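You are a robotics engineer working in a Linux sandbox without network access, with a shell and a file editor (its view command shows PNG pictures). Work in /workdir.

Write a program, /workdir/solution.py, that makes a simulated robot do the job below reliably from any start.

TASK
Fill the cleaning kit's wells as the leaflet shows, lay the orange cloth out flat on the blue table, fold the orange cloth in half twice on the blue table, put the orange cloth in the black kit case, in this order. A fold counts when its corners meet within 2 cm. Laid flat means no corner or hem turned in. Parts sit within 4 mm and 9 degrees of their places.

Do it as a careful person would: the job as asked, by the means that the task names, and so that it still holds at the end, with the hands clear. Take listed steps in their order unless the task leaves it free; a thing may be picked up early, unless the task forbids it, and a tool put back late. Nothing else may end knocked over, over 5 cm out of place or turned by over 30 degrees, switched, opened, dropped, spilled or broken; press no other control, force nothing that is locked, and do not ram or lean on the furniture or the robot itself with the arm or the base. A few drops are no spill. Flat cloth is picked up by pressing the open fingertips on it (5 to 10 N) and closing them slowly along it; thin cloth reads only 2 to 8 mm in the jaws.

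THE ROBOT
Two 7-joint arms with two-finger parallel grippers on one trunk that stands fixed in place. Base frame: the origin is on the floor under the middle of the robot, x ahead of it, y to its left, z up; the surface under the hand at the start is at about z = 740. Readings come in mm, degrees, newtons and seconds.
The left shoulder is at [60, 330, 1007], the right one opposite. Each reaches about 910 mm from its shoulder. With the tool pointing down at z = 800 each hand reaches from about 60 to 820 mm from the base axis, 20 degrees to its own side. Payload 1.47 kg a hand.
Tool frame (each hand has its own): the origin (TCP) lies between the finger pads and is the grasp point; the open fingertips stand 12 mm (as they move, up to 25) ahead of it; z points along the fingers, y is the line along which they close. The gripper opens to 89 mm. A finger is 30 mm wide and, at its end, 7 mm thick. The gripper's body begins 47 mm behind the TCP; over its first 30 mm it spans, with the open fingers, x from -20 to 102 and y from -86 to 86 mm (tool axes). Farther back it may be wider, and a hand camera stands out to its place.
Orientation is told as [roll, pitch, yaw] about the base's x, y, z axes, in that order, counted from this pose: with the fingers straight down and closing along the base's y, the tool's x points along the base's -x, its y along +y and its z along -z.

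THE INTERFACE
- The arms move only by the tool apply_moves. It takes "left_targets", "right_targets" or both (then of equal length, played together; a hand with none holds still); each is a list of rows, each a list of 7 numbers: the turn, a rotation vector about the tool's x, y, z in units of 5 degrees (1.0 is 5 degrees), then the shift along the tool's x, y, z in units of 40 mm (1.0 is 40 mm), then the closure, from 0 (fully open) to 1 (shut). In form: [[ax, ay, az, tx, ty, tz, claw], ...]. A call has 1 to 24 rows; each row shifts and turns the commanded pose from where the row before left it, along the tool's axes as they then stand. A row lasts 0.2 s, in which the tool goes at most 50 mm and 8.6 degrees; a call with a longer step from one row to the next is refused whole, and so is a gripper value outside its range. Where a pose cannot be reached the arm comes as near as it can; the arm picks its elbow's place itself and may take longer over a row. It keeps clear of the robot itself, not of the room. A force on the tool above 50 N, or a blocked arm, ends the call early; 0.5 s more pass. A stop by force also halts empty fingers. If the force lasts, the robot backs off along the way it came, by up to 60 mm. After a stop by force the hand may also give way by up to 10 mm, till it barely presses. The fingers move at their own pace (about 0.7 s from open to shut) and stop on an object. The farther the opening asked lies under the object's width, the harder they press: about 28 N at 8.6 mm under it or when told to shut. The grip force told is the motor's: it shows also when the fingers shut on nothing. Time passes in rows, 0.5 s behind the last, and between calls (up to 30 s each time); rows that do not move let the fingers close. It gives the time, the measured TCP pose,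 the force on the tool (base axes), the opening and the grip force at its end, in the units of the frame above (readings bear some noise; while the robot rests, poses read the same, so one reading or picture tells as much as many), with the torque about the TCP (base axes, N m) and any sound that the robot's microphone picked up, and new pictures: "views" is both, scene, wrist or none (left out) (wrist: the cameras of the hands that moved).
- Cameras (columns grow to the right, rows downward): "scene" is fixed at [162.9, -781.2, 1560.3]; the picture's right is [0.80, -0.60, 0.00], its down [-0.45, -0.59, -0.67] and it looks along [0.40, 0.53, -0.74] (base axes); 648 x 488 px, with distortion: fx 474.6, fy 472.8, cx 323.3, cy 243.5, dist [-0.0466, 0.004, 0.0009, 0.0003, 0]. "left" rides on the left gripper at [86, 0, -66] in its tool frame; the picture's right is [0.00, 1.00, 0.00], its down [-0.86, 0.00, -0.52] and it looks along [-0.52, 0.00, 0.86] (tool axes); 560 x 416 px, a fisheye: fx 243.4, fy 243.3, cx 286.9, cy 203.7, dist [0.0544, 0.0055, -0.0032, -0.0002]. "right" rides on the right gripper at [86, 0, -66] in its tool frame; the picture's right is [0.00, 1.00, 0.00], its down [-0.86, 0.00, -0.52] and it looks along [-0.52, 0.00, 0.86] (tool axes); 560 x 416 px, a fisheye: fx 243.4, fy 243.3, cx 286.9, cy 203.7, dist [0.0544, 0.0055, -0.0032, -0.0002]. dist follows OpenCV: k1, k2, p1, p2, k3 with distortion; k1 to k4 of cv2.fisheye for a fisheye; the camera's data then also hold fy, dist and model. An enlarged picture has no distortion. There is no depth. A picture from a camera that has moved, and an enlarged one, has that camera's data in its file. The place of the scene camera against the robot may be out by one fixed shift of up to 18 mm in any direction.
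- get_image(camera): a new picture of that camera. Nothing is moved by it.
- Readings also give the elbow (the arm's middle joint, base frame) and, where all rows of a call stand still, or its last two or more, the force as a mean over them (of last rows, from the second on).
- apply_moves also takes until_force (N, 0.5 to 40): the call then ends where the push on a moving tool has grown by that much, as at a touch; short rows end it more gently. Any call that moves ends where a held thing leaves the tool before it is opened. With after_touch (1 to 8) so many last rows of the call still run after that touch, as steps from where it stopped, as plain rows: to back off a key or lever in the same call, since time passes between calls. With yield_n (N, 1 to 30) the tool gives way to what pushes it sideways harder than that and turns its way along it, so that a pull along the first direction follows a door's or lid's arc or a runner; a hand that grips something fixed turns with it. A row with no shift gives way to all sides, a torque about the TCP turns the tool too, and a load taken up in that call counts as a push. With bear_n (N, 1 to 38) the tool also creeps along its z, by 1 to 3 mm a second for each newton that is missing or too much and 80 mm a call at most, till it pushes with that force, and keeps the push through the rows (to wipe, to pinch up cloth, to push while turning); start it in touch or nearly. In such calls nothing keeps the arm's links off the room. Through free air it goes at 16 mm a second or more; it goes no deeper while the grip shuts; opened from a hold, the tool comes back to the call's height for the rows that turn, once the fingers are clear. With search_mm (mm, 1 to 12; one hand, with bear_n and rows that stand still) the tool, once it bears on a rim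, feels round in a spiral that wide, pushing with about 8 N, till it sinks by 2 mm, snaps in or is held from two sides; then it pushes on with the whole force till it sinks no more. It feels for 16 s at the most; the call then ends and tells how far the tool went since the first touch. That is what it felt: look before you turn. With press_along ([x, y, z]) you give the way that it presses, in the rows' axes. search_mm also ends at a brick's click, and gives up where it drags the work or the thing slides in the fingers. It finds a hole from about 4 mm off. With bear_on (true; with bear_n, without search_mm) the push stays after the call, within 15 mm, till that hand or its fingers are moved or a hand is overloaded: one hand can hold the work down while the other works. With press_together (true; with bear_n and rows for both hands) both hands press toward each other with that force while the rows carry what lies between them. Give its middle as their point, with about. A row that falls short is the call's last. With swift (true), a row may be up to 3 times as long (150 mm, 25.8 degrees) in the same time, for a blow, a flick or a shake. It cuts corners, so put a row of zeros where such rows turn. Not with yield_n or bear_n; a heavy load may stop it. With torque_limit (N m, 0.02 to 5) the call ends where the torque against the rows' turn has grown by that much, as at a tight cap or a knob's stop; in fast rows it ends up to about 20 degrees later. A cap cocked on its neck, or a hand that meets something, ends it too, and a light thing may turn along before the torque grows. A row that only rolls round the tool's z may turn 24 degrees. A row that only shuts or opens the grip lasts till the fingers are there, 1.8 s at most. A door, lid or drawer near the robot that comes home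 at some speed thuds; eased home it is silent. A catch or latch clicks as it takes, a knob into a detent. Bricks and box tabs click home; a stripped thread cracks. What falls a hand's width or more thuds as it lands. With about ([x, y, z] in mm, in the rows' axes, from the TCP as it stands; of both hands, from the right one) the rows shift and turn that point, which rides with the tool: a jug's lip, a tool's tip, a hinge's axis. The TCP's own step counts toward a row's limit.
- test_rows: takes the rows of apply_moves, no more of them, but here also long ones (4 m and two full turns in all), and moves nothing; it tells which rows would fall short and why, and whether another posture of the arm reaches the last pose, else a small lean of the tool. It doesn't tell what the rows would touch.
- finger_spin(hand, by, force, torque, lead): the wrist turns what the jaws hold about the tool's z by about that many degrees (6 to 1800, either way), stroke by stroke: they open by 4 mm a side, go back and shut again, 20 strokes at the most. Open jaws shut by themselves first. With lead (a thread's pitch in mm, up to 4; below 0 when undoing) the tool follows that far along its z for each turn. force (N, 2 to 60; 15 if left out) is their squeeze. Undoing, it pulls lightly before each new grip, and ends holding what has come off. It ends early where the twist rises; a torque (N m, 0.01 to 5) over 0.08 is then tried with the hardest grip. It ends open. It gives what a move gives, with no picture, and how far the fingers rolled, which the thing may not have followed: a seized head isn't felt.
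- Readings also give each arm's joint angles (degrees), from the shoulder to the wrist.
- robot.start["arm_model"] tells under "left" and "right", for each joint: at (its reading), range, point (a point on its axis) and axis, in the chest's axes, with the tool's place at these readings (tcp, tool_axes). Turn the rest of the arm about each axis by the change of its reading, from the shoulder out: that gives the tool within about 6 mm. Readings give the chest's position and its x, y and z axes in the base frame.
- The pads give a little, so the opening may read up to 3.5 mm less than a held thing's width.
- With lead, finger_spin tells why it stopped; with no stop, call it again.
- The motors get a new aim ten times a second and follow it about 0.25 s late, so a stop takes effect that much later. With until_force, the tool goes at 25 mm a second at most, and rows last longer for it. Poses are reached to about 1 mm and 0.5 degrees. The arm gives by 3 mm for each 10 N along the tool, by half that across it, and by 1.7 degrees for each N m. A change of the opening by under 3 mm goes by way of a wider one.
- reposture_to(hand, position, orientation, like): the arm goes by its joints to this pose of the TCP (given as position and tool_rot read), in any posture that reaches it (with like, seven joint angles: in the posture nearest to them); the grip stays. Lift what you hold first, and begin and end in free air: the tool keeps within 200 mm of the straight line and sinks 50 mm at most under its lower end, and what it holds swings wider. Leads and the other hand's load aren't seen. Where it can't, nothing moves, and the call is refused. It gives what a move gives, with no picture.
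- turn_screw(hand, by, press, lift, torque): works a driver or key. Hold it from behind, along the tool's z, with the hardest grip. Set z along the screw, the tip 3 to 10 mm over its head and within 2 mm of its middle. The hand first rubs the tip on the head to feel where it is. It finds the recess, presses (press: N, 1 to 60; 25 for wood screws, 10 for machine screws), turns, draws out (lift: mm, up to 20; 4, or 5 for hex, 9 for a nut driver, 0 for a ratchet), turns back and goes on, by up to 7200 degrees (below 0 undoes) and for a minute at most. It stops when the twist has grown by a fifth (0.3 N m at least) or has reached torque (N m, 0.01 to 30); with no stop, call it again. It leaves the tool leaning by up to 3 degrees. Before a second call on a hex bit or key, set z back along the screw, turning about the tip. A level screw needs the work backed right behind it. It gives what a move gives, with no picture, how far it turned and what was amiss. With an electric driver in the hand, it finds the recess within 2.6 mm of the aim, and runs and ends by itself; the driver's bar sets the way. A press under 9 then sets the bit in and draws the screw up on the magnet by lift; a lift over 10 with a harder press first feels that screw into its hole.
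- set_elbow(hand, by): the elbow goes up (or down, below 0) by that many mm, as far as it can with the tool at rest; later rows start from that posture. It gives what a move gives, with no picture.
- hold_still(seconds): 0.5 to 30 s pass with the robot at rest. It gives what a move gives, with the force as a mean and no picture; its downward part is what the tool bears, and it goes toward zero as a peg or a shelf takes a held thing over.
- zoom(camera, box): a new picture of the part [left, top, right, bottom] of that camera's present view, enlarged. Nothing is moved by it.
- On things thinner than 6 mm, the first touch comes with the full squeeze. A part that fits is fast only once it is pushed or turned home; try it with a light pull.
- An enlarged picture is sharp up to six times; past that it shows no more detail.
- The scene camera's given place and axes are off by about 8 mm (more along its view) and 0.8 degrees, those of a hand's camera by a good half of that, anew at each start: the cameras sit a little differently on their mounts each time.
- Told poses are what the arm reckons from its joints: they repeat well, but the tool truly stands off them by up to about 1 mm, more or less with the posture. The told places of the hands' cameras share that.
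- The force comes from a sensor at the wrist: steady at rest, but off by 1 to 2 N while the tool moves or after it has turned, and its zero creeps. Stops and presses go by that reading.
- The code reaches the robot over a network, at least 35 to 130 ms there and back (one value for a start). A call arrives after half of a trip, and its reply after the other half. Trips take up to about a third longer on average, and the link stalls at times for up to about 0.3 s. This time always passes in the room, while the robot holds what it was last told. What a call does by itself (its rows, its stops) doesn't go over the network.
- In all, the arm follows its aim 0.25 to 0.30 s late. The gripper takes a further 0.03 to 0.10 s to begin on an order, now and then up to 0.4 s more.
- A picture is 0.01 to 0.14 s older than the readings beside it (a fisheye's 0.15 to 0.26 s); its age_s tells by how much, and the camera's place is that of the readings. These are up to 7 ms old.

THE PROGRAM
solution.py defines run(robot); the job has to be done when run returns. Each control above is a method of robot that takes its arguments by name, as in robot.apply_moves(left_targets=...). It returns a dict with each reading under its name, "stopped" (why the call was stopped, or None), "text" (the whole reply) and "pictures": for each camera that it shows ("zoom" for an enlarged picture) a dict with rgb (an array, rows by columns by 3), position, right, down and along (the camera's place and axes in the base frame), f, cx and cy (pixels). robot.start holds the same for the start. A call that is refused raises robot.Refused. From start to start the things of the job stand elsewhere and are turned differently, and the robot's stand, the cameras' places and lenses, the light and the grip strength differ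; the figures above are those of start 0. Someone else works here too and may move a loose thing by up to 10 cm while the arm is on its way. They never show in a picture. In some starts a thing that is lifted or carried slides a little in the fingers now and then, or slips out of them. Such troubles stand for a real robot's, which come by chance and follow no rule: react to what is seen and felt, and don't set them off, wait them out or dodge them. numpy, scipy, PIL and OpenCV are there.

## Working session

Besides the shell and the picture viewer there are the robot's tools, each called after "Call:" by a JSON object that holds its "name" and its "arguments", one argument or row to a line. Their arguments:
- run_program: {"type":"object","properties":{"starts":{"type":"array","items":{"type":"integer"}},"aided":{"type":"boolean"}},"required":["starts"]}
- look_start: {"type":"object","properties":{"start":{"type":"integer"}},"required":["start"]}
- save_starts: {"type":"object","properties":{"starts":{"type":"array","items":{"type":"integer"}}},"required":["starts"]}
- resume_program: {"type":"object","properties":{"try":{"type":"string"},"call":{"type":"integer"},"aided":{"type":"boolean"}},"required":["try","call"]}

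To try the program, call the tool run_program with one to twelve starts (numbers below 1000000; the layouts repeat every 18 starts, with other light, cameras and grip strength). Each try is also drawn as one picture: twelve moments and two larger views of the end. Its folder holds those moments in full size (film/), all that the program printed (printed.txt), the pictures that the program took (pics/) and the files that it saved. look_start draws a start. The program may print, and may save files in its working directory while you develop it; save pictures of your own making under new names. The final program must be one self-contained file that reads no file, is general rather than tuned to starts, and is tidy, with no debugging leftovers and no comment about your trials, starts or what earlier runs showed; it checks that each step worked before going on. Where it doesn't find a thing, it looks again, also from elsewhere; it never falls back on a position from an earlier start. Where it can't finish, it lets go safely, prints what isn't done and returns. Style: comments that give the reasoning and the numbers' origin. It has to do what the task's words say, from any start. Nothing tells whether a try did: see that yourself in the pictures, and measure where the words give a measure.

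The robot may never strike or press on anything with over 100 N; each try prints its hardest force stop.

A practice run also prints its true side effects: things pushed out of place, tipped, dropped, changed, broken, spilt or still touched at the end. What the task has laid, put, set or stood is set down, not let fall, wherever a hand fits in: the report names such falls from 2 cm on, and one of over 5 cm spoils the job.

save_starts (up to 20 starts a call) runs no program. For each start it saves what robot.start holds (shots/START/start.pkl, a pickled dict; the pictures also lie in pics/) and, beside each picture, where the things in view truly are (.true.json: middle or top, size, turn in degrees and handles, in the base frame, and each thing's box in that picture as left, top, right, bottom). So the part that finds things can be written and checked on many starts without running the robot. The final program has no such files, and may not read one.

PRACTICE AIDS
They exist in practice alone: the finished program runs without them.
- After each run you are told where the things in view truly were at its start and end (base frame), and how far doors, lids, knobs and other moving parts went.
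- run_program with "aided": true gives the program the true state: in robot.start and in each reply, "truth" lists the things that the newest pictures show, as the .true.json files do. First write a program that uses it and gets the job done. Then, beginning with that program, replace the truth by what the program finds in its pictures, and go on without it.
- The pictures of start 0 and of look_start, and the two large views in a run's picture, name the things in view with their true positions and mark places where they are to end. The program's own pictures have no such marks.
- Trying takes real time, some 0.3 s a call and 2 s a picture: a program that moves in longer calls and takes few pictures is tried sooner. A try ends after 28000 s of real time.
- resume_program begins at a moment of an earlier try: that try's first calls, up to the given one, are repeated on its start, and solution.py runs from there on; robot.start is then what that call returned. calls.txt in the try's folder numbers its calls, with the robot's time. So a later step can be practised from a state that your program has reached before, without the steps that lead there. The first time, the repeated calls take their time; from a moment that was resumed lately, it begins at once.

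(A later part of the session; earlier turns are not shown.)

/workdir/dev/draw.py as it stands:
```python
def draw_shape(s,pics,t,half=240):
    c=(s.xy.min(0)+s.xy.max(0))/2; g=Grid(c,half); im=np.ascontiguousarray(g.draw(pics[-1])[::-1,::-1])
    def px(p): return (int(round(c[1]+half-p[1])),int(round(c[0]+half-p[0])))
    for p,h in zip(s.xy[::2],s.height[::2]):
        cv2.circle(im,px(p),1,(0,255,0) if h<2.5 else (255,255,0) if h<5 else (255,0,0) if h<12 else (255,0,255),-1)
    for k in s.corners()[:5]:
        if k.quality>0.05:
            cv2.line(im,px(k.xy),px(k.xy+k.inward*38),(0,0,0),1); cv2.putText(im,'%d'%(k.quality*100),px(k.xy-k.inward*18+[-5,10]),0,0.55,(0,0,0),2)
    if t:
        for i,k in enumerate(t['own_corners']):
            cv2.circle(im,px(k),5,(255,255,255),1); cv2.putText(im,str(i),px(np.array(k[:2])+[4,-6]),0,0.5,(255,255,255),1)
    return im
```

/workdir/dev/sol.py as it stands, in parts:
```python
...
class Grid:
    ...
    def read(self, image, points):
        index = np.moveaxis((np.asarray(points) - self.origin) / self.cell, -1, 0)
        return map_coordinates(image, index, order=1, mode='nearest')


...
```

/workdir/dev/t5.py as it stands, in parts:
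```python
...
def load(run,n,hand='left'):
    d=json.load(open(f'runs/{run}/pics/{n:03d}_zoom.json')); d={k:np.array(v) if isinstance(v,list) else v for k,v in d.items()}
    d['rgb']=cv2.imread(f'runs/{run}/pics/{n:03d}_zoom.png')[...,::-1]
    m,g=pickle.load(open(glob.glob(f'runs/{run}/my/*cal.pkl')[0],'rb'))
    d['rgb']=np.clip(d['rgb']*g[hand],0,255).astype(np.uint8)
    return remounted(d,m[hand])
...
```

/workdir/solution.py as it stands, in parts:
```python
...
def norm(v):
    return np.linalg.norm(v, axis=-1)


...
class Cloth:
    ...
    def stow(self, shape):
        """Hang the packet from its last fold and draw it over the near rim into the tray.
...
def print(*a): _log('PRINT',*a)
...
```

```bash
cd /workdir && sed -n 1,211p src/p2_eyes.py | grep -n "def \|class " ; grep -n "def \|class \|^[A-Z_]* =" src/p3_kit.py; dev/W stow '043/*' | cut -c1-420
```

```text
18:def coloured(rgb, name):
25:def disc(radius):
29:def camera_axes(pic):
33:def project(pic, points):
44:def rays(pic, pixels):
48:def on_plane(pic, pixels, z):
53:def remounted(pic, mount):
60:class Grid:
63:    def __init__(self, centre, half, cell=1.0):
68:    def point(self, index):
71:    def draw(self, pic, z=TABLE_Z, image=None):
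77:    def seen(self, pic, z=TABLE_Z):
80:    def share(self, pic, colour, z=TABLE_Z):
83:    def read(self, image, points):
88:def table_matches(first, second, grid):
116:def mismatch(first, second, pairs):
122:def robust_fit(misfit, start):
127:class Eyes:
130:    def __init__(self, arms):
141:    def shot(self, hand, points):
151:    def corrected(self, hand, pic):
155:    def over(self, hand, xy, height, yaw=180.0, tilt=13.0):
164:    def stations(self, hand, xy, height, spread):
171:    def views(self, hand, xy, half, height=450.0):
181:    def calibrate(self):
203:    def best_mount(pics, grid):
206:        def misfit(mount):
7:CASE_HALF = np.array([140.0, 102.0])
19:PARTS = (  # in the leaflet's order
29:def outline(middle, half, is_round=False):
43:class Case(namedtuple('Case', 'xy yaw')):
44:    def point(self, local):
47:    def distance(self, points):
51:    def on_insert(self, points, margin=0.0):
54:    def fitted(self, pics, reach, only=None):
79:def find_case(pics, centre):
98:def find_mark(pics, part):
124:def patch_near(grid, mask, xy, area):
136:class Table:
139:    def __init__(self, pics):
144:    def add(self, pics):
148:    def clearance(self, case):
155:class Kit:
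161:    def __init__(self, arms, eyes, table):
165:    def survey(self):
182:    def seated(self, part):
187:    def fill(self):
204:    def top(self, part, xy):
211:    def flank(self, part, xy):
219:    def stand_up(self, part, xy):
229:        def facing(way):
233:        def unlike_top(way):
256:    def close_on(self, width):
262:    def still_there(self, part, xy):
272:    def foot(self, xy):
278:    def room(self, part, xy, yaw, gap):
289:    def pick(self, part):
318:    def insert(self, part, twist, pitch):
321:        def yaw():
352:    def let_go(self):
356:    def put_back(self, part):
043/1 s[407,231,3]3,0,1 -6,-2,3 4,8,0 | s[406,231,3]3,0,1 -6,-2,4 4,8,0 | t[402,234,3]3,0,1 -6,-2,3 4,8,-1 | t[401,234,3]3,0,1 -6,-2,3 3,8,-1 | t[400,234,3]3,0,1 -6,-2,3 4,8,-1 | t[400,234,3]3,0,1 -6,-2,3 3,8,-1 | c[407,233,40]10,4,-2 16,-6,9 3,12,-3 | c[401,-76,84]7,4,-2 15,-6,9 1,11,2 | c[309,-273,81]7,3,-2 13,-7,9 1,9,4 | c[369,-283,7]2,8,-2 18,-3,-2 -5,9,-1 | c[407,-285,6]1,8,-1 15,-2,-1 -4,8,1
043/12 s[508,184,5]-1,-1,-2 0,-3,-4 -2,-1,5 | s[508,184,5]-2,-1,-2 -1,-3,-4 -3,-1,5 | t[500,180,5]-2,0,-2 -2,-2,-4 -6,0,4 | t[497,183,5]-1,-1,-2 -1,-3,-4 -4,-1,4 | c[515,183,45]-3,4,-5 -20,-3,6 10,-1,5 | c[512,-70,85]-3,4,-3 -17,-3,9 7,0,5 | c[428,-270,84]-3,5,-3 -18,-2,8 6,-1,5 | c[476,-274,6]-14,1,0 -6,-7,5 6,2,-1 | c[490,-275,6]-5,6,2 4,-2,16 4,0,-1
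043/13 s[456,214,9]3,-5,-8 3,-5,-6 -1,-3,-5 | s[456,214,10]2,-5,-9 3,-5,-7 -1,-3,-6 | t[448,210,9]10,-1,-8 10,-2,-6 7,1,-5 | t[445,210,9]9,-1,-8 9,-1,-6 7,1,-5 | t[444,210,9]9,-1,-8 10,-1,-6 7,1,-5 | t[444,210,9]9,-1,-8 9,-1,-6 7,1,-5 | c[462,202,49]-18,4,-10 -17,4,-12 -1,7,-14 | c[467,-128,90]-16,3,-10 -14,3,-12 -1,6,-13 | c[372,-327,89]-14,3,-9 -13,4,-12 -1,6,-13 | c[436,-331,5]-14,0,4 -14,-1,1 -13,5,0 | c[473,-333
043/15 s[409,227,5]-1,-3,-1 3,6,-2 -1,-1,-4 | t[406,227,5]0,-2,-2 4,7,-2 0,0,-4 | t[404,225,5]0,-1,-2 4,8,-2 0,1,-4 | t[404,225,5]-1,-1,-2 4,7,-2 0,0,-4 | t[403,225,5]0,-2,-2 4,7,-2 0,0,-4 | c[422,220,45]0,7,-10 -19,9,-8 -25,6,-5 | c[417,-80,88]0,6,-10 -19,8,-8 -19,5,-2 | c[322,-280,87]-1,6,-10 -18,9,-7 -17,4,1 | c[382,-287,7]-18,9,-2 -17,3,-1 -13,1,3 | c[415,-288,7]-16,9,-2 -15,3,-1 -11,1,3
043/2 s[460,201,1]-6,6,5 -6,4,3 1,6,3 | s[460,201,1]-6,5,5 -6,4,3 1,6,3 | t[463,201,1]-9,4,6 -6,4,3 1,6,3 | t[463,200,1]-10,5,5 -7,5,3 1,7,3 | t[463,200,1]-9,5,5 -7,5,3 1,7,3 | c[443,200,39]20,13,-5 18,13,-10 17,12,-12 | c[463,-20,81]6,11,-6 4,11,-11 3,11,-12 | c[368,-220,80]6,11,-6 5,10,-10 3,12,-11 | c[399,-225,9]2,11,-4 -3,11,-3 -6,8,-1 | c[435,-224,11]1,11,-6 -4,11,-5 -7,8,-3
043/3 s[446,216,1]11,9,6 14,4,6 3,-3,6 | s[452,214,1]11,9,6 13,3,5 2,-3,6 | s[452,214,1]11,9,6 13,4,5 2,-3,6 | t[453,211,1]6,7,7 14,4,5 3,-3,6 | t[453,212,1]7,8,6 13,6,3 1,-2,6 | t[453,212,1]7,8,6 13,6,3 1,-2,6 | s[453,196,1]8,7,6 14,4,3 1,-3,6 | s[452,196,1]9,7,6 15,4,3 2,-3,6 | t[458,194,1]7,8,6 14,5,3 1,-2,6 | t[455,200,1]7,8,6 14,5,4 1,-2,6 | t[456,201,1]7,8,6 13,5,4 1,-3,6 | s[445,192,1]8,7,6 14,3,4 1,-3,6 | s[4
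043/4 s[410,236,3]-2,-5,0 -3,-7,1 -2,-5,-2 | s[409,236,3]-1,-5,0 -3,-6,1 -2,-5,-2 | t[400,237,3]-2,-5,0 -7,-7,2 -3,-5,-1 | t[399,240,3]-2,-5,0 -7,-8,1 -3,-6,-1 | t[399,240,3]-2,-5,0 -6,-8,1 -3,-6,-1 | t[399,240,3]-3,-5,0 -7,-8,1 -3,-6,-1 | c[410,245,35]1,0,-1 3,-9,11 -2,-3,6 | c[406,-61,78]3,0,-2 6,-9,10 -2,-4,6 | c[311,-259,76]2,0,-1 6,-9,9 -1,-4,6 | c[350,-259,7]-1,1,-2 31,-15,0 4,-4,1 | c[383,-264,6]-1,1,-1 12,-9,
043/5 s[460,219,1]-2,-3,7 -14,-6,0 -14,-4,1 | t[460,219,1]-3,-4,7 -14,-6,0 -14,-4,1 | t[459,219,1]-4,-4,7 -14,-7,0 -15,-5,1 | t[458,218,1]-3,-3,7 -13,-6,0 -14,-4,1 | t[458,218,1]-5,-3,7 -14,-6,0 -14,-4,1 | t[459,218,1]-5,-3,7 -14,-6,0 -15,-4,1 | t[459,218,1]-4,-3,7 -14,-6,0 -15,-4,1 | s[465,214,1]-4,-3,7 -14,-6,0 -14,-4,1 | s[466,214,1]-5,-2,7 -15,-6,0 -15,-4,1 | t[451,215,1]-30,-8,8 -15,-6,0 -14,-3,1 | t[455,218,1]-
043/7 s[405,239,6]1,0,-2 7,2,-4 4,-2,-5 | s[404,239,6]1,0,-2 8,2,-4 5,-2,-5 | t[403,239,6]2,0,-2 8,2,-4 5,-2,-5 | t[403,239,6]2,0,-2 8,2,-4 5,-2,-5 | c[413,230,41]0,5,-9 -10,5,-12 -19,2,-5 | c[415,-132,81]0,5,-8 -12,4,-11 -24,1,-3 | c[324,-333,81]1,6,-8 -13,5,-11 -19,2,-3 | c[358,-335,7]-10,5,-1 -13,5,0 -7,3,9 | c[392,-335,7]-9,5,0 -12,5,1 -4,3,11
043/8 s[356,276,8]3,3,-2 2,-8,-5 3,-12,-7 | s[356,275,8]3,4,-2 1,-8,-5 3,-11,-7 | t[351,271,7]8,9,-1 7,-3,-4 7,-7,-6 | t[348,271,7]9,9,-1 7,-3,-4 7,-7,-6 | t[348,271,7]9,9,-1 7,-3,-4 7,-7,-6 | t[347,271,6]9,9,0 7,-3,-3 8,-7,-5 | c[369,270,46]2,12,-15 2,0,-12 -18,0,-5 | c[355,77,128]-6,11,-6 -4,2,6 -15,3,31 | c[352,36,147]-8,8,-3 -4,3,12 -16,6,41
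043/9 s[359,268,1]-2,5,6 0,4,4 1,1,2 | s[358,268,1]-1,5,6 1,4,4 1,1,2 | t[355,267,1]-8,0,5 2,4,4 1,1,2 | t[354,266,1]-8,0,5 1,4,3 1,1,2 | t[354,266,1]-9,0,5 1,4,3 1,1,2 | c[366,263,49]7,5,-2 3,5,-8 3,6,-10 | c[362,17,97]5,6,-5 2,6,-11 2,7,-13 | c[266,-182,96]5,6,-6 3,6,-11 2,7,-13 | c[314,-186,9]36,10,-4 24,13,-1 -9,8,-4 | c[344,-184,14]18,5,-8 11,8,-6 -9,7,-9
```

```bash
cd /workdir && for r in 034 035 036 039 042 043; do dev/S $r | python3 -c "
import sys,re
o=[]
for l in sys.stdin:
    m=re.search(r'again@\d+:[^|]*MAX (\d+)((?: \| <[^|]*>)*) \| stow@\d+:[^|]*MAX (\d+)',l)
    if m: o.append(l.split()[0][4:]+':'+m.group(1)+'>'+m.group(3)+('*' if m.group(2) else ''))
print('$r',' '.join(o))"; done; grep -n "height" dev/draw.py; sed -n '/def stow/,/^# ---/p' runs/039_start0/solution.py; for s in 1 2 4 7 8 9 12 13 15; do n=$(grep -m1 "STEP stow" runs/043_start$s/log.txt | cut -d' ' -f3); echo -n "$s: "; dev/T 043/$s $n 400 | grep -m1 -B2 "grip l.* r\[" | head -2 | sed -E 's/[lr]\[[^]]*\]\[[^]]*\]//g' | tr '\n' ' '; echo; done
```

```text
034 1:8>12 3:30>25 5:141>124 12:11>9
035 0:20>18 3:17>10 4:22>23 5:21>19 9:20>15 11:22>29 13:12>10 17:5>13
036 0:18>22 4:17>21 8:14>9
039 0:13>16 1:21>27 6:19>11 9:9>20 11:18>15 14:17>10 16:9>15
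042 1:18>32 2:25>25 3:10>21 4:18>22 7:35>35 8:9>11 9:9>32 13:20>120 17:12>14
043 1:13>23 2:10>12 3:16>15* 4:7>16 5:16>16* 7:8>13 8:17>78* 9:7>26 12:9>13 13:11>15 15:9>18
4:    for p,h in zip(s.xy[::2],s.height[::2]):
    def stow(self, shape):
        hand = 'right'
        xy = self.take_at_edge(shape, FAR, [hand], 30)[1][hand]
        self.carry({hand: [by_tips(hand, xy + shift, z, yaw, (0, 45))
                           for shift, z, yaw in ((25, 60, 150), (75, 140, 105), (110, 240, 90))]}, step=15)
        tray, skew = self.case.point(TRAY_MIDDLE), wrap(self.case.yaw, 90)
        stops = [by_tips(hand, tray + turned(xy, skew), z, yaw + skew, 45 * direction(450 - yaw + skew))
                 for xy, z, yaw in (((70, -70), 240, 225), ((70, -70), 195, 225), ((15, -20), 135, 215),
                                    ((-35, 22), 70, 195), ((-62, 44), 18, 182))]
        self.carry({hand: [by_tips(hand, tray + (40, 150), 250, 160, (-42, 15)), stops[0]]}, step=25)
        self.carry({hand: stops[1:]}, step=10)
        self.where = tray
        self.withdraw([hand], 26)
        packet = self.look(hand, half=150, height=330)
        if abs(turned(packet.xy - tray, -self.case.yaw)).max() > TRAY_HALF + 4 or packet.sides().max() > SIDE / 2 + 22:
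            raise Setback('the cloth does not lie folded in the tray')


# --------------------------------------------------------------------------------- the job
1: 222 take  g56.0  g56.0  223 take  g7.6 F[0,-10,4]  g5.2 F[0,10,1] ([396,232,746,406,242,742,402,234,743,405,234,744],0.25) 
2: 317 take  g55.8 F[-2,-1,2]  g56.6 ([457,205,744,464,207,744,463,201,741,454,205,747],0.26) 318 take  g8.2 F[-3,-10,7]  g6.6 F[0,8,0] ([456,205,744,464,207,744,463,200,741,453,205,746],0.25) 
4: 240 take  g56.4 F[0,3,3]  g55.9 ([393,230,745,397,232,742,400,237,743,398,232,743],0.25) 241 take  g8.1 F[0,-4,5]  g7.5 F[0,8,0] ([392,232,744,396,234,742,399,240,743,397,235,743],0.25) 
7: 301 take  g55.9 F[-1,1,-2]  g55.9  302 take  g6.5 F[-1,-5,-1]  g6.5 F[0,6,0] ([411,241,742,408,237,741,403,239,746,405,239,744],0.26) 
8: 380 take  g56.4  g56.0 ['stops so far: 1'] ([358,268,743,358,264,741,351,271,747,359,280,746],0.27) 381 take  g7.6 F[0,-7,6]  g6.4 F[0,7,0] ['stops so far: 1'] ([355,268,743,355,264,741,348,271,747,357,280,746],0.26) 
9: 295 take  g55.6 F[0,2,0]  g56.1 ([357,271,745,356,268,743,355,267,741,347,267,746],0.26) 296 take  g4.4 F[0,-7,4]  g6.3 F[0,8,2] ([355,270,744,355,267,743,354,266,741,346,266,746],0.24) 
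12: 330 take  g55.9 F[1,2,-1]  g55.7 ([498,178,741,494,180,749,500,180,745,498,180,743],0.23) 331 take  g5.5 F[0,-6,3]  g6.4 F[0,7,0] ([496,180,741,493,182,749,497,183,745,496,182,743],0.25) 
13: 294 take  g56.0 F[0,1,-2]  g56.3 ([458,208,743,455,211,744,448,210,749,458,209,741],0.25) 295 take  g6.4 F[0,-6,3]  g6.1 F[0,7,1] ([454,209,743,452,211,744,445,210,749,454,209,741],0.25) 
15: 282 take  g56.3  g55.7 ([410,234,743,406,227,741,406,227,745,406,225,743],0.26) 283 take  g5.3 F[0,-9,2]  g6.4 F[0,9,1] ([408,233,743,404,226,741,404,225,745,404,224,743],0.25) 
```

```bash
cd /workdir && cat > dev/W2 <<'EOF'
#!/usr/bin/env python3
# largest corner distance through a step: W2 step globs
import sys,glob,re,numpy as np
for d in sorted(sum([glob.glob('/workdir/runs/'+g.replace('/','_start')) for g in sys.argv[2:]],[])):
    on=0;out=[]
    for l in open(d+'/log.txt'):
        w=l.split()
        if l.startswith('STEP') and w[1]!='slide':
            if on and out: break
            on=w[1]==sys.argv[1]
        m=re.search(r'\|orange \((\[.*?\])',l)
        if on and m:
            K=np.reshape(eval(m.group(1)),(4,3)); D=np.linalg.norm(K[:,None]-K,axis=2).max()
            n=w[2].split('>')[-1][:2]; g=re.findall(r' g([\d.]+)',l)
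            if n in('ta','ca','wi','sl','st','la'): out.append(n+('g'+g[-1] if g and float(g[-1])<20 and n=='ta' else '')+':%.0f'%D)
            last=K
    if out: print(d[14:].replace('_start','/'),' '.join(out),'end',(last[np.argsort(last[:,2])]-last[last[:,2].argmin()])[1:].tolist())
EOF
chmod +x dev/W2; dev/W2 stow '035/*' '036/*' '039/*'; sed -n '/def take_at_edge/,/def withdraw/p' runs/039_start0/solution.py
```

```text
035/0 sl:18 sl:23 sl:23 ta:17 tag6.5:13 ca:14 ca:11 ca:9 ca:10 ca:10 wi:13 wi:18 end [[-5, -3, 5], [-8, -11, 7], [-9, -14, 8]]
035/11 sl:22 sl:25 sl:26 tag5.9:27 ca:29 ca:26 ca:24 ca:24 ca:25 wi:26 wi:29 end [[-6, -4, 2], [-13, -25, 8], [-11, -17, 11]]
035/13 sl:12 sl:18 sl:17 ta:9 tag6.7:6 ca:7 ca:5 ca:5 ca:6 ca:5 wi:10 wi:10 end [[-4, -4, 3], [-3, -1, 8], [-2, -5, 9]]
035/17 sl:6 sl:7 sl:9 ta:9 tag4.8:12 ca:12 ca:10 ca:8 ca:7 ca:8 wi:9 wi:13 end [[-3, -3, 0], [-5, -10, 0], [-4, -12, 2]]
035/2 sl:13 sl:16 sl:16 ta:13 tag6.6:10 ca:12 end [[4, -8, 1], [-4, 1, 2], [1, -10, 3]]
035/3 sl:17 sl:24 sl:24 ta:15 tag4.8:5 ca:6 ca:5 ca:7 ca:7 ca:8 wi:8 wi:10 end [[-1, -1, 6], [1, 3, 7], [5, 2, 8]]
035/4 sl:22 sl:23 sl:25 ta:23 tag7.3:23 ca:24 ca:23 ca:21 ca:21 ca:21 wi:21 wi:23 end [[-3, -2, 1], [-9, -18, 11], [0, -14, 18]]
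035/5 sl:21 sl:24 sl:22 ta:21 tag6.0:20 ca:20 ca:20 ca:21 ca:21 ca:21 wi:20 wi:19 end [[-1, -5, 1], [5, 6, 5], [8, 11, 5]]
035/9 sl:19 sl:22 sl:22 ta:16 tag6.1:17 ca:18 ca:17 ca:15 ca:17 ca:17 wi:15 wi:15 end [[5, 14, 4], [8, 6, 4], [6, 8, 9]]
036/0 sl:18 sl:18 sl:18 sl:18 sl:18 ta:20 tag6.5:20 ca:22 ca:17 ca:16 ca:16 ca:17 wi:17 wi:22 end [[-5, -21, 5], [-3, -11, 6], [-5, -6, 7]]
036/4 sl:17 sl:25 sl:26 ta:29 tag4.4:22 ca:22 ca:19 ca:19 ca:18 ca:18 wi:18 wi:21 end [[-6, -3, 4], [-9, -18, 7], [-4, -12, 12]]
036/8 sl:14 sl:17 sl:16 ta:11 tag4.8:10 ca:7 ca:11 ca:13 ca:13 ca:11 wi:12 wi:9 end [[-2, -2, 6], [3, 4, 7], [1, -2, 8]]
039/0 sl:12 sl:13 sl:15 ta:14 tag4.4:11 ca:11 ca:14 ca:13 ca:13 ca:13 wi:11 wi:16 end [[-2, -1, 1], [9, 0, 4], [9, -3, 12]]
039/1 sl:23 sl:23 sl:22 ta:33 tag4.4:26 ca:27 ca:30 ca:32 ca:31 ca:31 wi:29 wi:27 end [[-2, 13, 4], [19, 18, 7], [15, 11, 8]]
039/11 sl:21 sl:22 sl:20 ta:19 tag4.7:13 ca:12 ca:15 ca:16 ca:16 ca:16 wi:21 wi:15 end [[-2, 7, 4], [1, 2, 10], [3, 10, 11]]
039/14 sl:17 sl:22 sl:21 sl:18 sl:19 ta:16 tag5.2:11 ca:10 ca:10 ca:10 ca:9 ca:10 wi:10 wi:10 end [[-2, 3, 6], [-1, -6, 8], [3, 2, 9]]
039/16 sl:9 sl:10 sl:9 sl:9 sl:9 ta:26 tag4.1:17 ca:14 ca:17 ca:19 ca:19 ca:19 wi:13 wi:15 end [[-4, -1, 2], [-8, -12, 3], [1, -9, 4]]
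039/6 sl:18 sl:23 sl:22 ta:17 tag4.5:12 ca:7 ca:12 ca:13 ca:13 ca:13 wi:13 wi:11 end [[-5, -1, 4], [-4, 2, 9], [2, 6, 9]]
039/9 sl:9 sl:19 sl:19 ta:16 tag4.4:9 ca:10 ca:7 ca:6 ca:5 ca:5 wi:16 wi:20 end [[-3, -3, 0], [-3, -9, 3], [2, -14, 14]]
    def take_at_edge(self, shape, side, hands=HANDS, depth=26.0):
        """Slide the cloth till that side juts out over the near edge, and take its ends so deep.

        Gives the corners as they then lie, and the fingertips' places.
        """
        corners, layers = np.roll(shape.quad(), NEAR - side, 0), round(SIDE ** 2 / shape.area)
        lengths = norm(corners[[1, 2]] - corners[[0, 3]])
        for slack in (4, 5, 6, 7, 8, 8):
            near_left = np.array([self.edge - self.OVERHANG, self.place[1] + SIDE / 2])
            if abs(corners[1, 1] - near_left[1]) < 30:
                near_left[1] = corners[1, 1]
            if max(norm(corners[1] - near_left), abs(corners[2, 0] - near_left[0])) > slack:
                angle = wrap(90 - heading(corners[1] - corners[2]))
                goal = near_left + turned(corners.mean(0) - corners[1], angle)
                if layers == 1:
                    self.pull(corners, goal, angle)
                else:
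                    self.push(corners.mean(0), goal, angle)
            elif self.take({hand: np.array([self.edge - 18, corner[1] - SIDEWAYS[hand] * depth])
                            for hand, corner in zip(HANDS, corners[1:3]) if hand in hands}, layers):
                return corners, {hand: self.arms.tips(hand)[:2] for hand in hands}
            now = self.look(half=220, height=380)
            if now.area < 0.9 * shape.area:
                break
            # What droops is foreshortened, so the near corners are measured off from the far ones.
            corners = now.quad()
            ways = corners[[1, 2]] - corners[[0, 3]]
            corners[1:3] = corners[[0, 3]] + unit(ways) * np.maximum(lengths, norm(ways))[:, None]
        raise Setback("the cloth could not be taken at the table's edge")

    def take(self, grips, layers):
        """Close the jaws on both faces of the overhang; grips give each hand's fingertips their place.

        Tells whether the cloth lies flat between the jaws; if not, they let go again.
        """
        arms, gap = self.arms, 56.0
        if 'left' not in grips:
            arms.park('left')
        ways = {hand: np.array([0, -SIDEWAYS[hand]]) for hand in grips}

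        def lower_finger(*stops):
            """Paths that bring the lower fingertip so far back, away from the table and up."""
            rise = gap / 2 * np.sqrt(0.5)
            return {hand: [by_tips(hand, grips[hand] + way * (rise - back) - (away, 0), z + rise, 180, 45 * way, gap)
                           for back, away, z in stops] for hand, way in ways.items()}

        arms.travel({hand: path[0] for hand, path in lower_finger((45, 8, 50)).items()}, gaps=dict.fromkeys(grips, gap))
        free = {hand: arms.force(hand) for hand in grips}
        # Once the finger touches, it only moves up and outward, or it would roll the corner under.
        arms.move(lower_finger((45, 8, -34), (-6, 0, -34), (0, 5, -16), (0, 0, -9)), step=10)
        arms.move({hand: by_tips(hand, grips[hand], 2, 180, 45 * way) for hand, way in ways.items()},
                  step=1.5, gaps=dict.fromkeys(grips, 0))
        arms.grip(dict.fromkeys(grips, 0))
        for _ in range(3):  # closing pulls the cloth taut between two hands, whose arms give 0.7 mm a newton
            pull = min((arms.force(hand) - free[hand])[:2] @ way for hand, way in ways.items())
            if pull > 1.5 and len(grips) == 2:
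                arms.move({hand: arms.shifted(hand, 0.6 * pull * way) for hand, way in ways.items()})
        flat = all(0.7 < arms.gap(hand) < 2.5 + 1.5 * layers for hand in grips)
        if not flat:
            arms.move(lower_finger((0, 0, -9)), step=3, gaps=dict.fromkeys(grips, gap))
            arms.move(lower_finger((20, 4, 0), (45, 8, 5), (45, 8, 60)), step=10)
        return flat

    def withdraw(self, hands, by=30.0):
```

```bash
cd /workdir && dev/W2 stow '042/*'; sed -n '/def stow/,$p' src_042/p4_cloth.py; grep -n "cloth.fold" src_042/p5_run.py runs/039_start0/solution.py
```

```text
042/1 sl:19 sl:24 sl:23 sl:21 sl:20 ta:14 tag3.6:16 ca:21 ca:26 ca:27 ca:28 ca:32 ca:31 wi:24 wi:32 end [[-10, -2, 6], [-3, -8, 7], [-28, -11, 10]]
042/13 sl:20 sl:18 sl:18 sl:18 sl:18 ta:26 tag2.9:31 ca:290 ca:267 ca:263 ca:276 ca:124 ca:129 wi:128 wi:120 end [[100, 18, 0], [94, 35, 0], [-20, 9, 0]]
042/17 sl:19 sl:18 ta:8 tag4.5:5 ca:7 ca:8 ca:9 ca:9 ca:9 ca:10 wi:10 wi:14 end [[0, 0, 2], [2, -13, 5], [-4, -6, 7]]
042/2 sl:25 sl:25 ta:28 tag6.2:27 ca:25 ca:26 ca:27 ca:26 ca:28 ca:29 wi:31 wi:25 end [[12, 9, 11], [20, 1, 15], [15, 7, 16]]
042/3 sl:18 sl:16 ta:16 tag6.5:15 ca:13 ca:16 ca:19 ca:20 ca:21 ca:21 wi:19 wi:21 end [[14, -15, 5], [3, -5, 8], [1, -5, 10]]
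042/4 sl:23 sl:21 sl:18 sl:17 ta:11 tag4.4:15 ca:16 ca:17 ca:17 ca:17 ca:19 ca:19 wi:18 wi:22 end [[-17, -14, 4], [-1, -13, 5], [-10, -1, 6]]
042/7 sl:34 sl:34 ta:33 tag4.3:31 ca:35 ca:35 ca:35 ca:37 ca:39 ca:39 wi:39 wi:35 end [[5, -19, 2], [-3, -5, 6], [-28, -16, 13]]
042/8 sl:15 sl:14 ta:12 tag5.2:12 ca:11 ca:10 ca:10 ca:11 ca:11 ca:10 wi:12 wi:11 end [[1, 1, 2], [4, -3, 6], [-3, 5, 9]]
042/9 sl:17 sl:15 sl:10 sl:10 ta:28 tag4.0:26 ca:25 ca:28 ca:32 ca:32 ca:33 ca:33 wi:33 wi:32 end [[-6, 1, 1], [14, -24, 2], [1, -7, 9]]
    def stow(self, shape):
        """Hang the packet from its four open corners, which keeps them together, and trail it into the tray.

        It is turned round on the way, so that the hand leans away from the wells.
        """
        hand = 'right'
        xy = self.take_at_edge(shape, FAR if self.curled == LEFT else RIGHT, [hand], 30)[1][hand]
        self.carry({hand: [by_tips(hand, xy + shift, z, yaw, (0, 45))
                           for shift, z, yaw in ((25, 60, 150), (75, 140, 105), (110, 240, 90))]}, step=15)
        tray, skew = self.case.point(TRAY_MIDDLE), wrap(self.case.yaw, 90)

        def over_tray(*stops):
            """Each stop: the fingertips' place from the tray's middle, their height, the yaw and the lean's heading."""
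            return {hand: [by_tips(hand, tray + turned((x, y), skew), z, yaw + skew, 45 * direction(lean + skew))
                           for x, y, z, yaw, lean in stops]}

        # It hangs 200 long, so its closed corner touches down in the tray's near right corner at 195.
        self.carry(over_tray((40, 150, 250, 160, 160), (0, 20, 250, 240, 240), (-70, -70, 240, 315, 315)), step=25)
        self.carry(over_tray((-70, -70, 195, 315, 315), (-15, -20, 135, 325, 305), (35, 22, 70, 345, 285),
                             (62, 44, 18, 358, 272)), step=10)
        self.where = tray
        self.withdraw([hand], 26)
        packet = self.look(hand, half=150, height=330)
        if abs(turned(packet.xy - tray, -self.case.yaw)).max() > TRAY_HALF + 4 or packet.sides().max() > SIDE / 2 + 22:
            raise Setback('the cloth does not lie folded in the tray')
src_042/p5_run.py:21:            shape = cloth.fold(cloth.fold(shape, NEAR), cloth.curled)
runs/039_start0/solution.py:1420:            shape = cloth.fold(cloth.fold(shape, NEAR), LEFT)
```

```bash
cd /workdir && cat > dev/O2 <<'EOF'
#!/usr/bin/env python3
# open-corner takes: corners before (x-edge, y rel, z), after lifting, after closing
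import sys,glob,re,numpy as np
for d in sorted(sum([glob.glob('/workdir/runs/'+g.replace('/','_start')) for g in sys.argv[1:]],[])):
    on=0;K=None;out=[];v=''
    for l in open(d+'/log.txt'):
        w=l.split()
        if l.startswith('PLACE'): edge=round((float(w[-1])-30)/50)*50+30
        if l.startswith('VARIANT'): v=l[8:].strip()
        if l.startswith('STEP') and w[1]!='slide': on=w[1]=='stow'
        m=re.search(r'\|orange \((\[.*?\])',l)
        if m:
            N=np.reshape(eval(m.group(1)),(4,3))
            if on and w[2].endswith('>take'):
                if not out: K0=K; o=np.argsort(K1[:,2]); out.append(' '.join('%d,%d'%(k[0]-edge,k[2]-740) for k in K[o]))
                g=float(re.findall(r' g([\d.]+)',l)[-1])
                out.append(' '.join('%d,%d,%d'%(n[0]-edge,n[1]-k[1],n[2]-740) for n,k in zip(N[o],K0[o]))+(f' g{g}' if g<20 else ''))
                if g<20: break
            K=N
            if not on: K1=N
    if out: print(d[14:].replace('_start','/'),v,' | '.join(out))
EOF
chmod +x dev/O2; dev/O2 '035/*' '036/*' '039/*' '042/*'
```

```text
Traceback (most recent call last):
  File "/workdir/dev/O2", line 8, in <module>
    if l.startswith('PLACE'): edge=round((float(w[-1])-30)/50)*50+30
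                                          ~~~~~^^^^^^^
ValueError: could not convert string to float: '126.]'
```

```bash
cd /workdir && python3 - <<'EOF'
import json,glob
E={}
for s in range(18):
    for f in glob.glob(f'shots/{s}/**/*.true.json',recursive=True):
        t=json.load(open(f)); t=t if isinstance(t,list) else t.get('things',t)
        for x in t:
            if isinstance(x,dict) and 'table' in x.get('name',''): E[s]=round((x.get('centre') or x.get('top'))[0]-350)
print(E)
s=open('dev/O2').read().replace("        if l.startswith('PLACE'): edge=round((float(w[-1])-30)/50)*50+30\n","").replace("    on=0;K=None","    edge=%s[int(d.split('start')[-1].split('_')[0])%%18]\n    on=0;K=None"%[E.get(i) for i in range(18)])
open('dev/O2','w').write(s)
EOF
dev/O2 '035/*' '036/*' '039/*' '042/*'
```

```text
{0: 330, 1: 280, 2: 330, 3: 330, 4: 280, 5: 330, 6: 330, 7: 280, 8: 230, 9: 230, 10: 230, 11: 230, 12: 380, 13: 330, 14: 330, 15: 280, 16: 280, 17: 280}
035/0  -20,-9 -19,-6 -17,-3 -18,14 | -24,1,0 -21,1,2 -19,0,6 -17,0,15 | -23,5,19 -21,3,21 -19,5,28 -16,1,29 g6.5
035/11  -15,-4 -19,-5 -11,5 -6,14 | -16,2,15 -21,0,10 -10,4,26 -5,-1,28 g5.9
035/13  -17,-10 -17,-8 -20,-2 -19,6 | -20,4,5 -21,1,7 -21,1,8 -19,2,14 | -19,7,21 -20,4,25 -20,3,25 -18,3,27 g6.7
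035/17  -24,-14 -24,-12 -23,-10 -21,-6 | -27,3,2 -28,2,4 -27,3,6 -25,1,8 | -29,8,22 -29,7,25 -28,8,29 -25,7,32 g4.8
035/2  -15,-3 -21,-6 -20,1 -16,9 | -16,-1,9 -22,0,3 -20,0,6 -15,1,14 | -15,3,28 -22,2,22 -20,2,24 -15,3,29 g6.6
035/3  -12,-9 -12,-6 -14,-7 -17,14 | -14,2,4 -15,1,6 -18,-1,5 -17,1,18 | -15,8,23 -15,5,27 -18,4,26 -17,2,28 g4.8
035/4  -13,-9 -21,-4 -13,10 -10,14 | -16,0,-5 -21,0,-3 -13,0,10 -10,0,13 | -17,5,14 -22,0,13 -13,3,26 -10,2,29 g7.3
035/5  -15,-7 -13,0 -23,3 -20,7 | -16,3,6 -12,1,8 -23,1,6 -20,0,9 | -15,8,23 -12,5,27 -23,0,16 -19,1,21 g6.0
035/9  -14,-7 -15,0 -17,1 -23,4 | -17,3,6 -15,1,6 -18,0,8 -23,1,9 | -16,8,25 -14,5,25 -16,4,32 -23,0,20 g6.1
036/0  -17,0 -19,1 -19,1 -13,10 | -15,2,17 -17,3,12 -17,2,19 -9,4,25 | -16,2,26 -18,0,18 -18,2,29 -11,4,34 g6.5
036/4  -20,-19 -19,-17 -19,-10 -23,7 | -20,8,7 -18,7,8 -22,3,22 -12,6,35 | -16,8,21 -11,7,22 -16,-1,35 -12,-5,38 g4.4
036/8  -13,-6 -11,-4 -17,-3 -15,10 | -14,5,14 -11,5,17 -19,3,14 -15,7,23 | -13,6,24 -11,6,29 -19,4,26 -15,4,28 g4.8
039/0  -5,0 -6,4 -15,11 -12,11 | -2,4,19 -2,7,23 -10,9,29 -8,9,29 | -1,5,29 -2,7,32 -12,4,32 -9,4,33 g4.4
039/1  -13,-5 -2,1 2,2 -15,10 | -17,9,6 -3,8,8 2,7,8 -18,22,13 | -14,6,22 3,7,21 6,8,27 -12,11,14 g4.4
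039/11  -11,-3 -12,-4 -15,-1 -16,14 | -15,8,11 -17,9,3 -19,9,9 -18,16,17 | -10,10,26 -12,9,19 -15,10,25 -15,10,19 g4.7
039/14  -15,-2 -13,-2 -10,-2 -12,16 | -17,5,16 -15,6,10 -11,6,15 -11,12,25 | -16,4,28 -13,6,19 -10,6,26 -13,4,26 g5.2
039/16  -10,4 -4,4 -10,5 -11,6 | -10,3,14 -2,4,14 -10,4,17 -14,21,9 | -8,5,29 0,6,29 -9,6,32 -11,12,23 g4.1
039/6  -10,-1 -16,-6 -20,4 -14,16 | -9,3,17 -16,3,16 -19,3,18 -13,11,25 | -8,5,31 -14,5,28 -19,2,29 -13,5,29 g4.5
039/9  -13,-10 -19,-2 -22,6 -18,7 | -15,0,13 -16,4,23 -16,7,29 -13,7,29 | -14,1,27 -16,5,31 -18,4,33 -14,3,35 g4.4
042/1  -13,-3 -8,4 -13,4 0,12 | -6,2,23 -4,1,23 -8,2,21 4,4,27 | -7,3,31 -6,0,37 -8,1,28 7,2,30 g3.6
042/13  -6,-10 6,1 7,3 -8,2 | -18,8,9 5,3,4 6,4,8 -17,19,5 | -17,8,20 6,-2,5 8,0,10 -18,15,17 g2.9
042/17  -13,-9 -11,-10 -14,5 -13,7 | -16,3,20 -13,4,18 -11,5,22 -13,7,21 | -14,2,29 -12,4,27 -10,3,29 -12,4,28 g4.5
042/2  4,1 -13,5 -18,9 -16,10 | 4,-1,4 -10,3,19 -15,4,25 -12,4,26 | 7,1,16 -10,2,26 -15,2,30 -13,3,32 g6.2
042/3  -14,-8 -19,1 -15,5 -20,5 | -16,9,13 -20,9,17 -16,10,19 -27,15,15 | -15,8,22 -19,5,21 -16,7,25 -26,11,19 g6.5
042/4  -12,1 -3,13 -10,16 -7,17 | -8,5,20 1,4,22 -5,4,28 -9,9,25 | -6,5,30 5,6,24 -2,1,32 -6,5,29 g4.4
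042/7  -15,-10 -21,4 -12,5 11,7 | -15,5,17 -16,6,22 -19,14,19 13,1,12 | -15,6,30 -16,3,29 -18,11,27 13,3,25 g4.3
042/8  -14,-7 -21,0 -15,6 -16,6 | -12,6,16 -18,5,20 -11,6,27 -15,6,24 | -13,7,24 -18,4,27 -12,5,34 -15,5,31 g5.2
042/9  -11,-1 -9,1 -12,6 -14,6 | -9,6,17 -8,6,19 -10,7,21 -23,20,7 | -9,8,28 -7,7,31 -10,5,30 -23,16,18 g4.0
```

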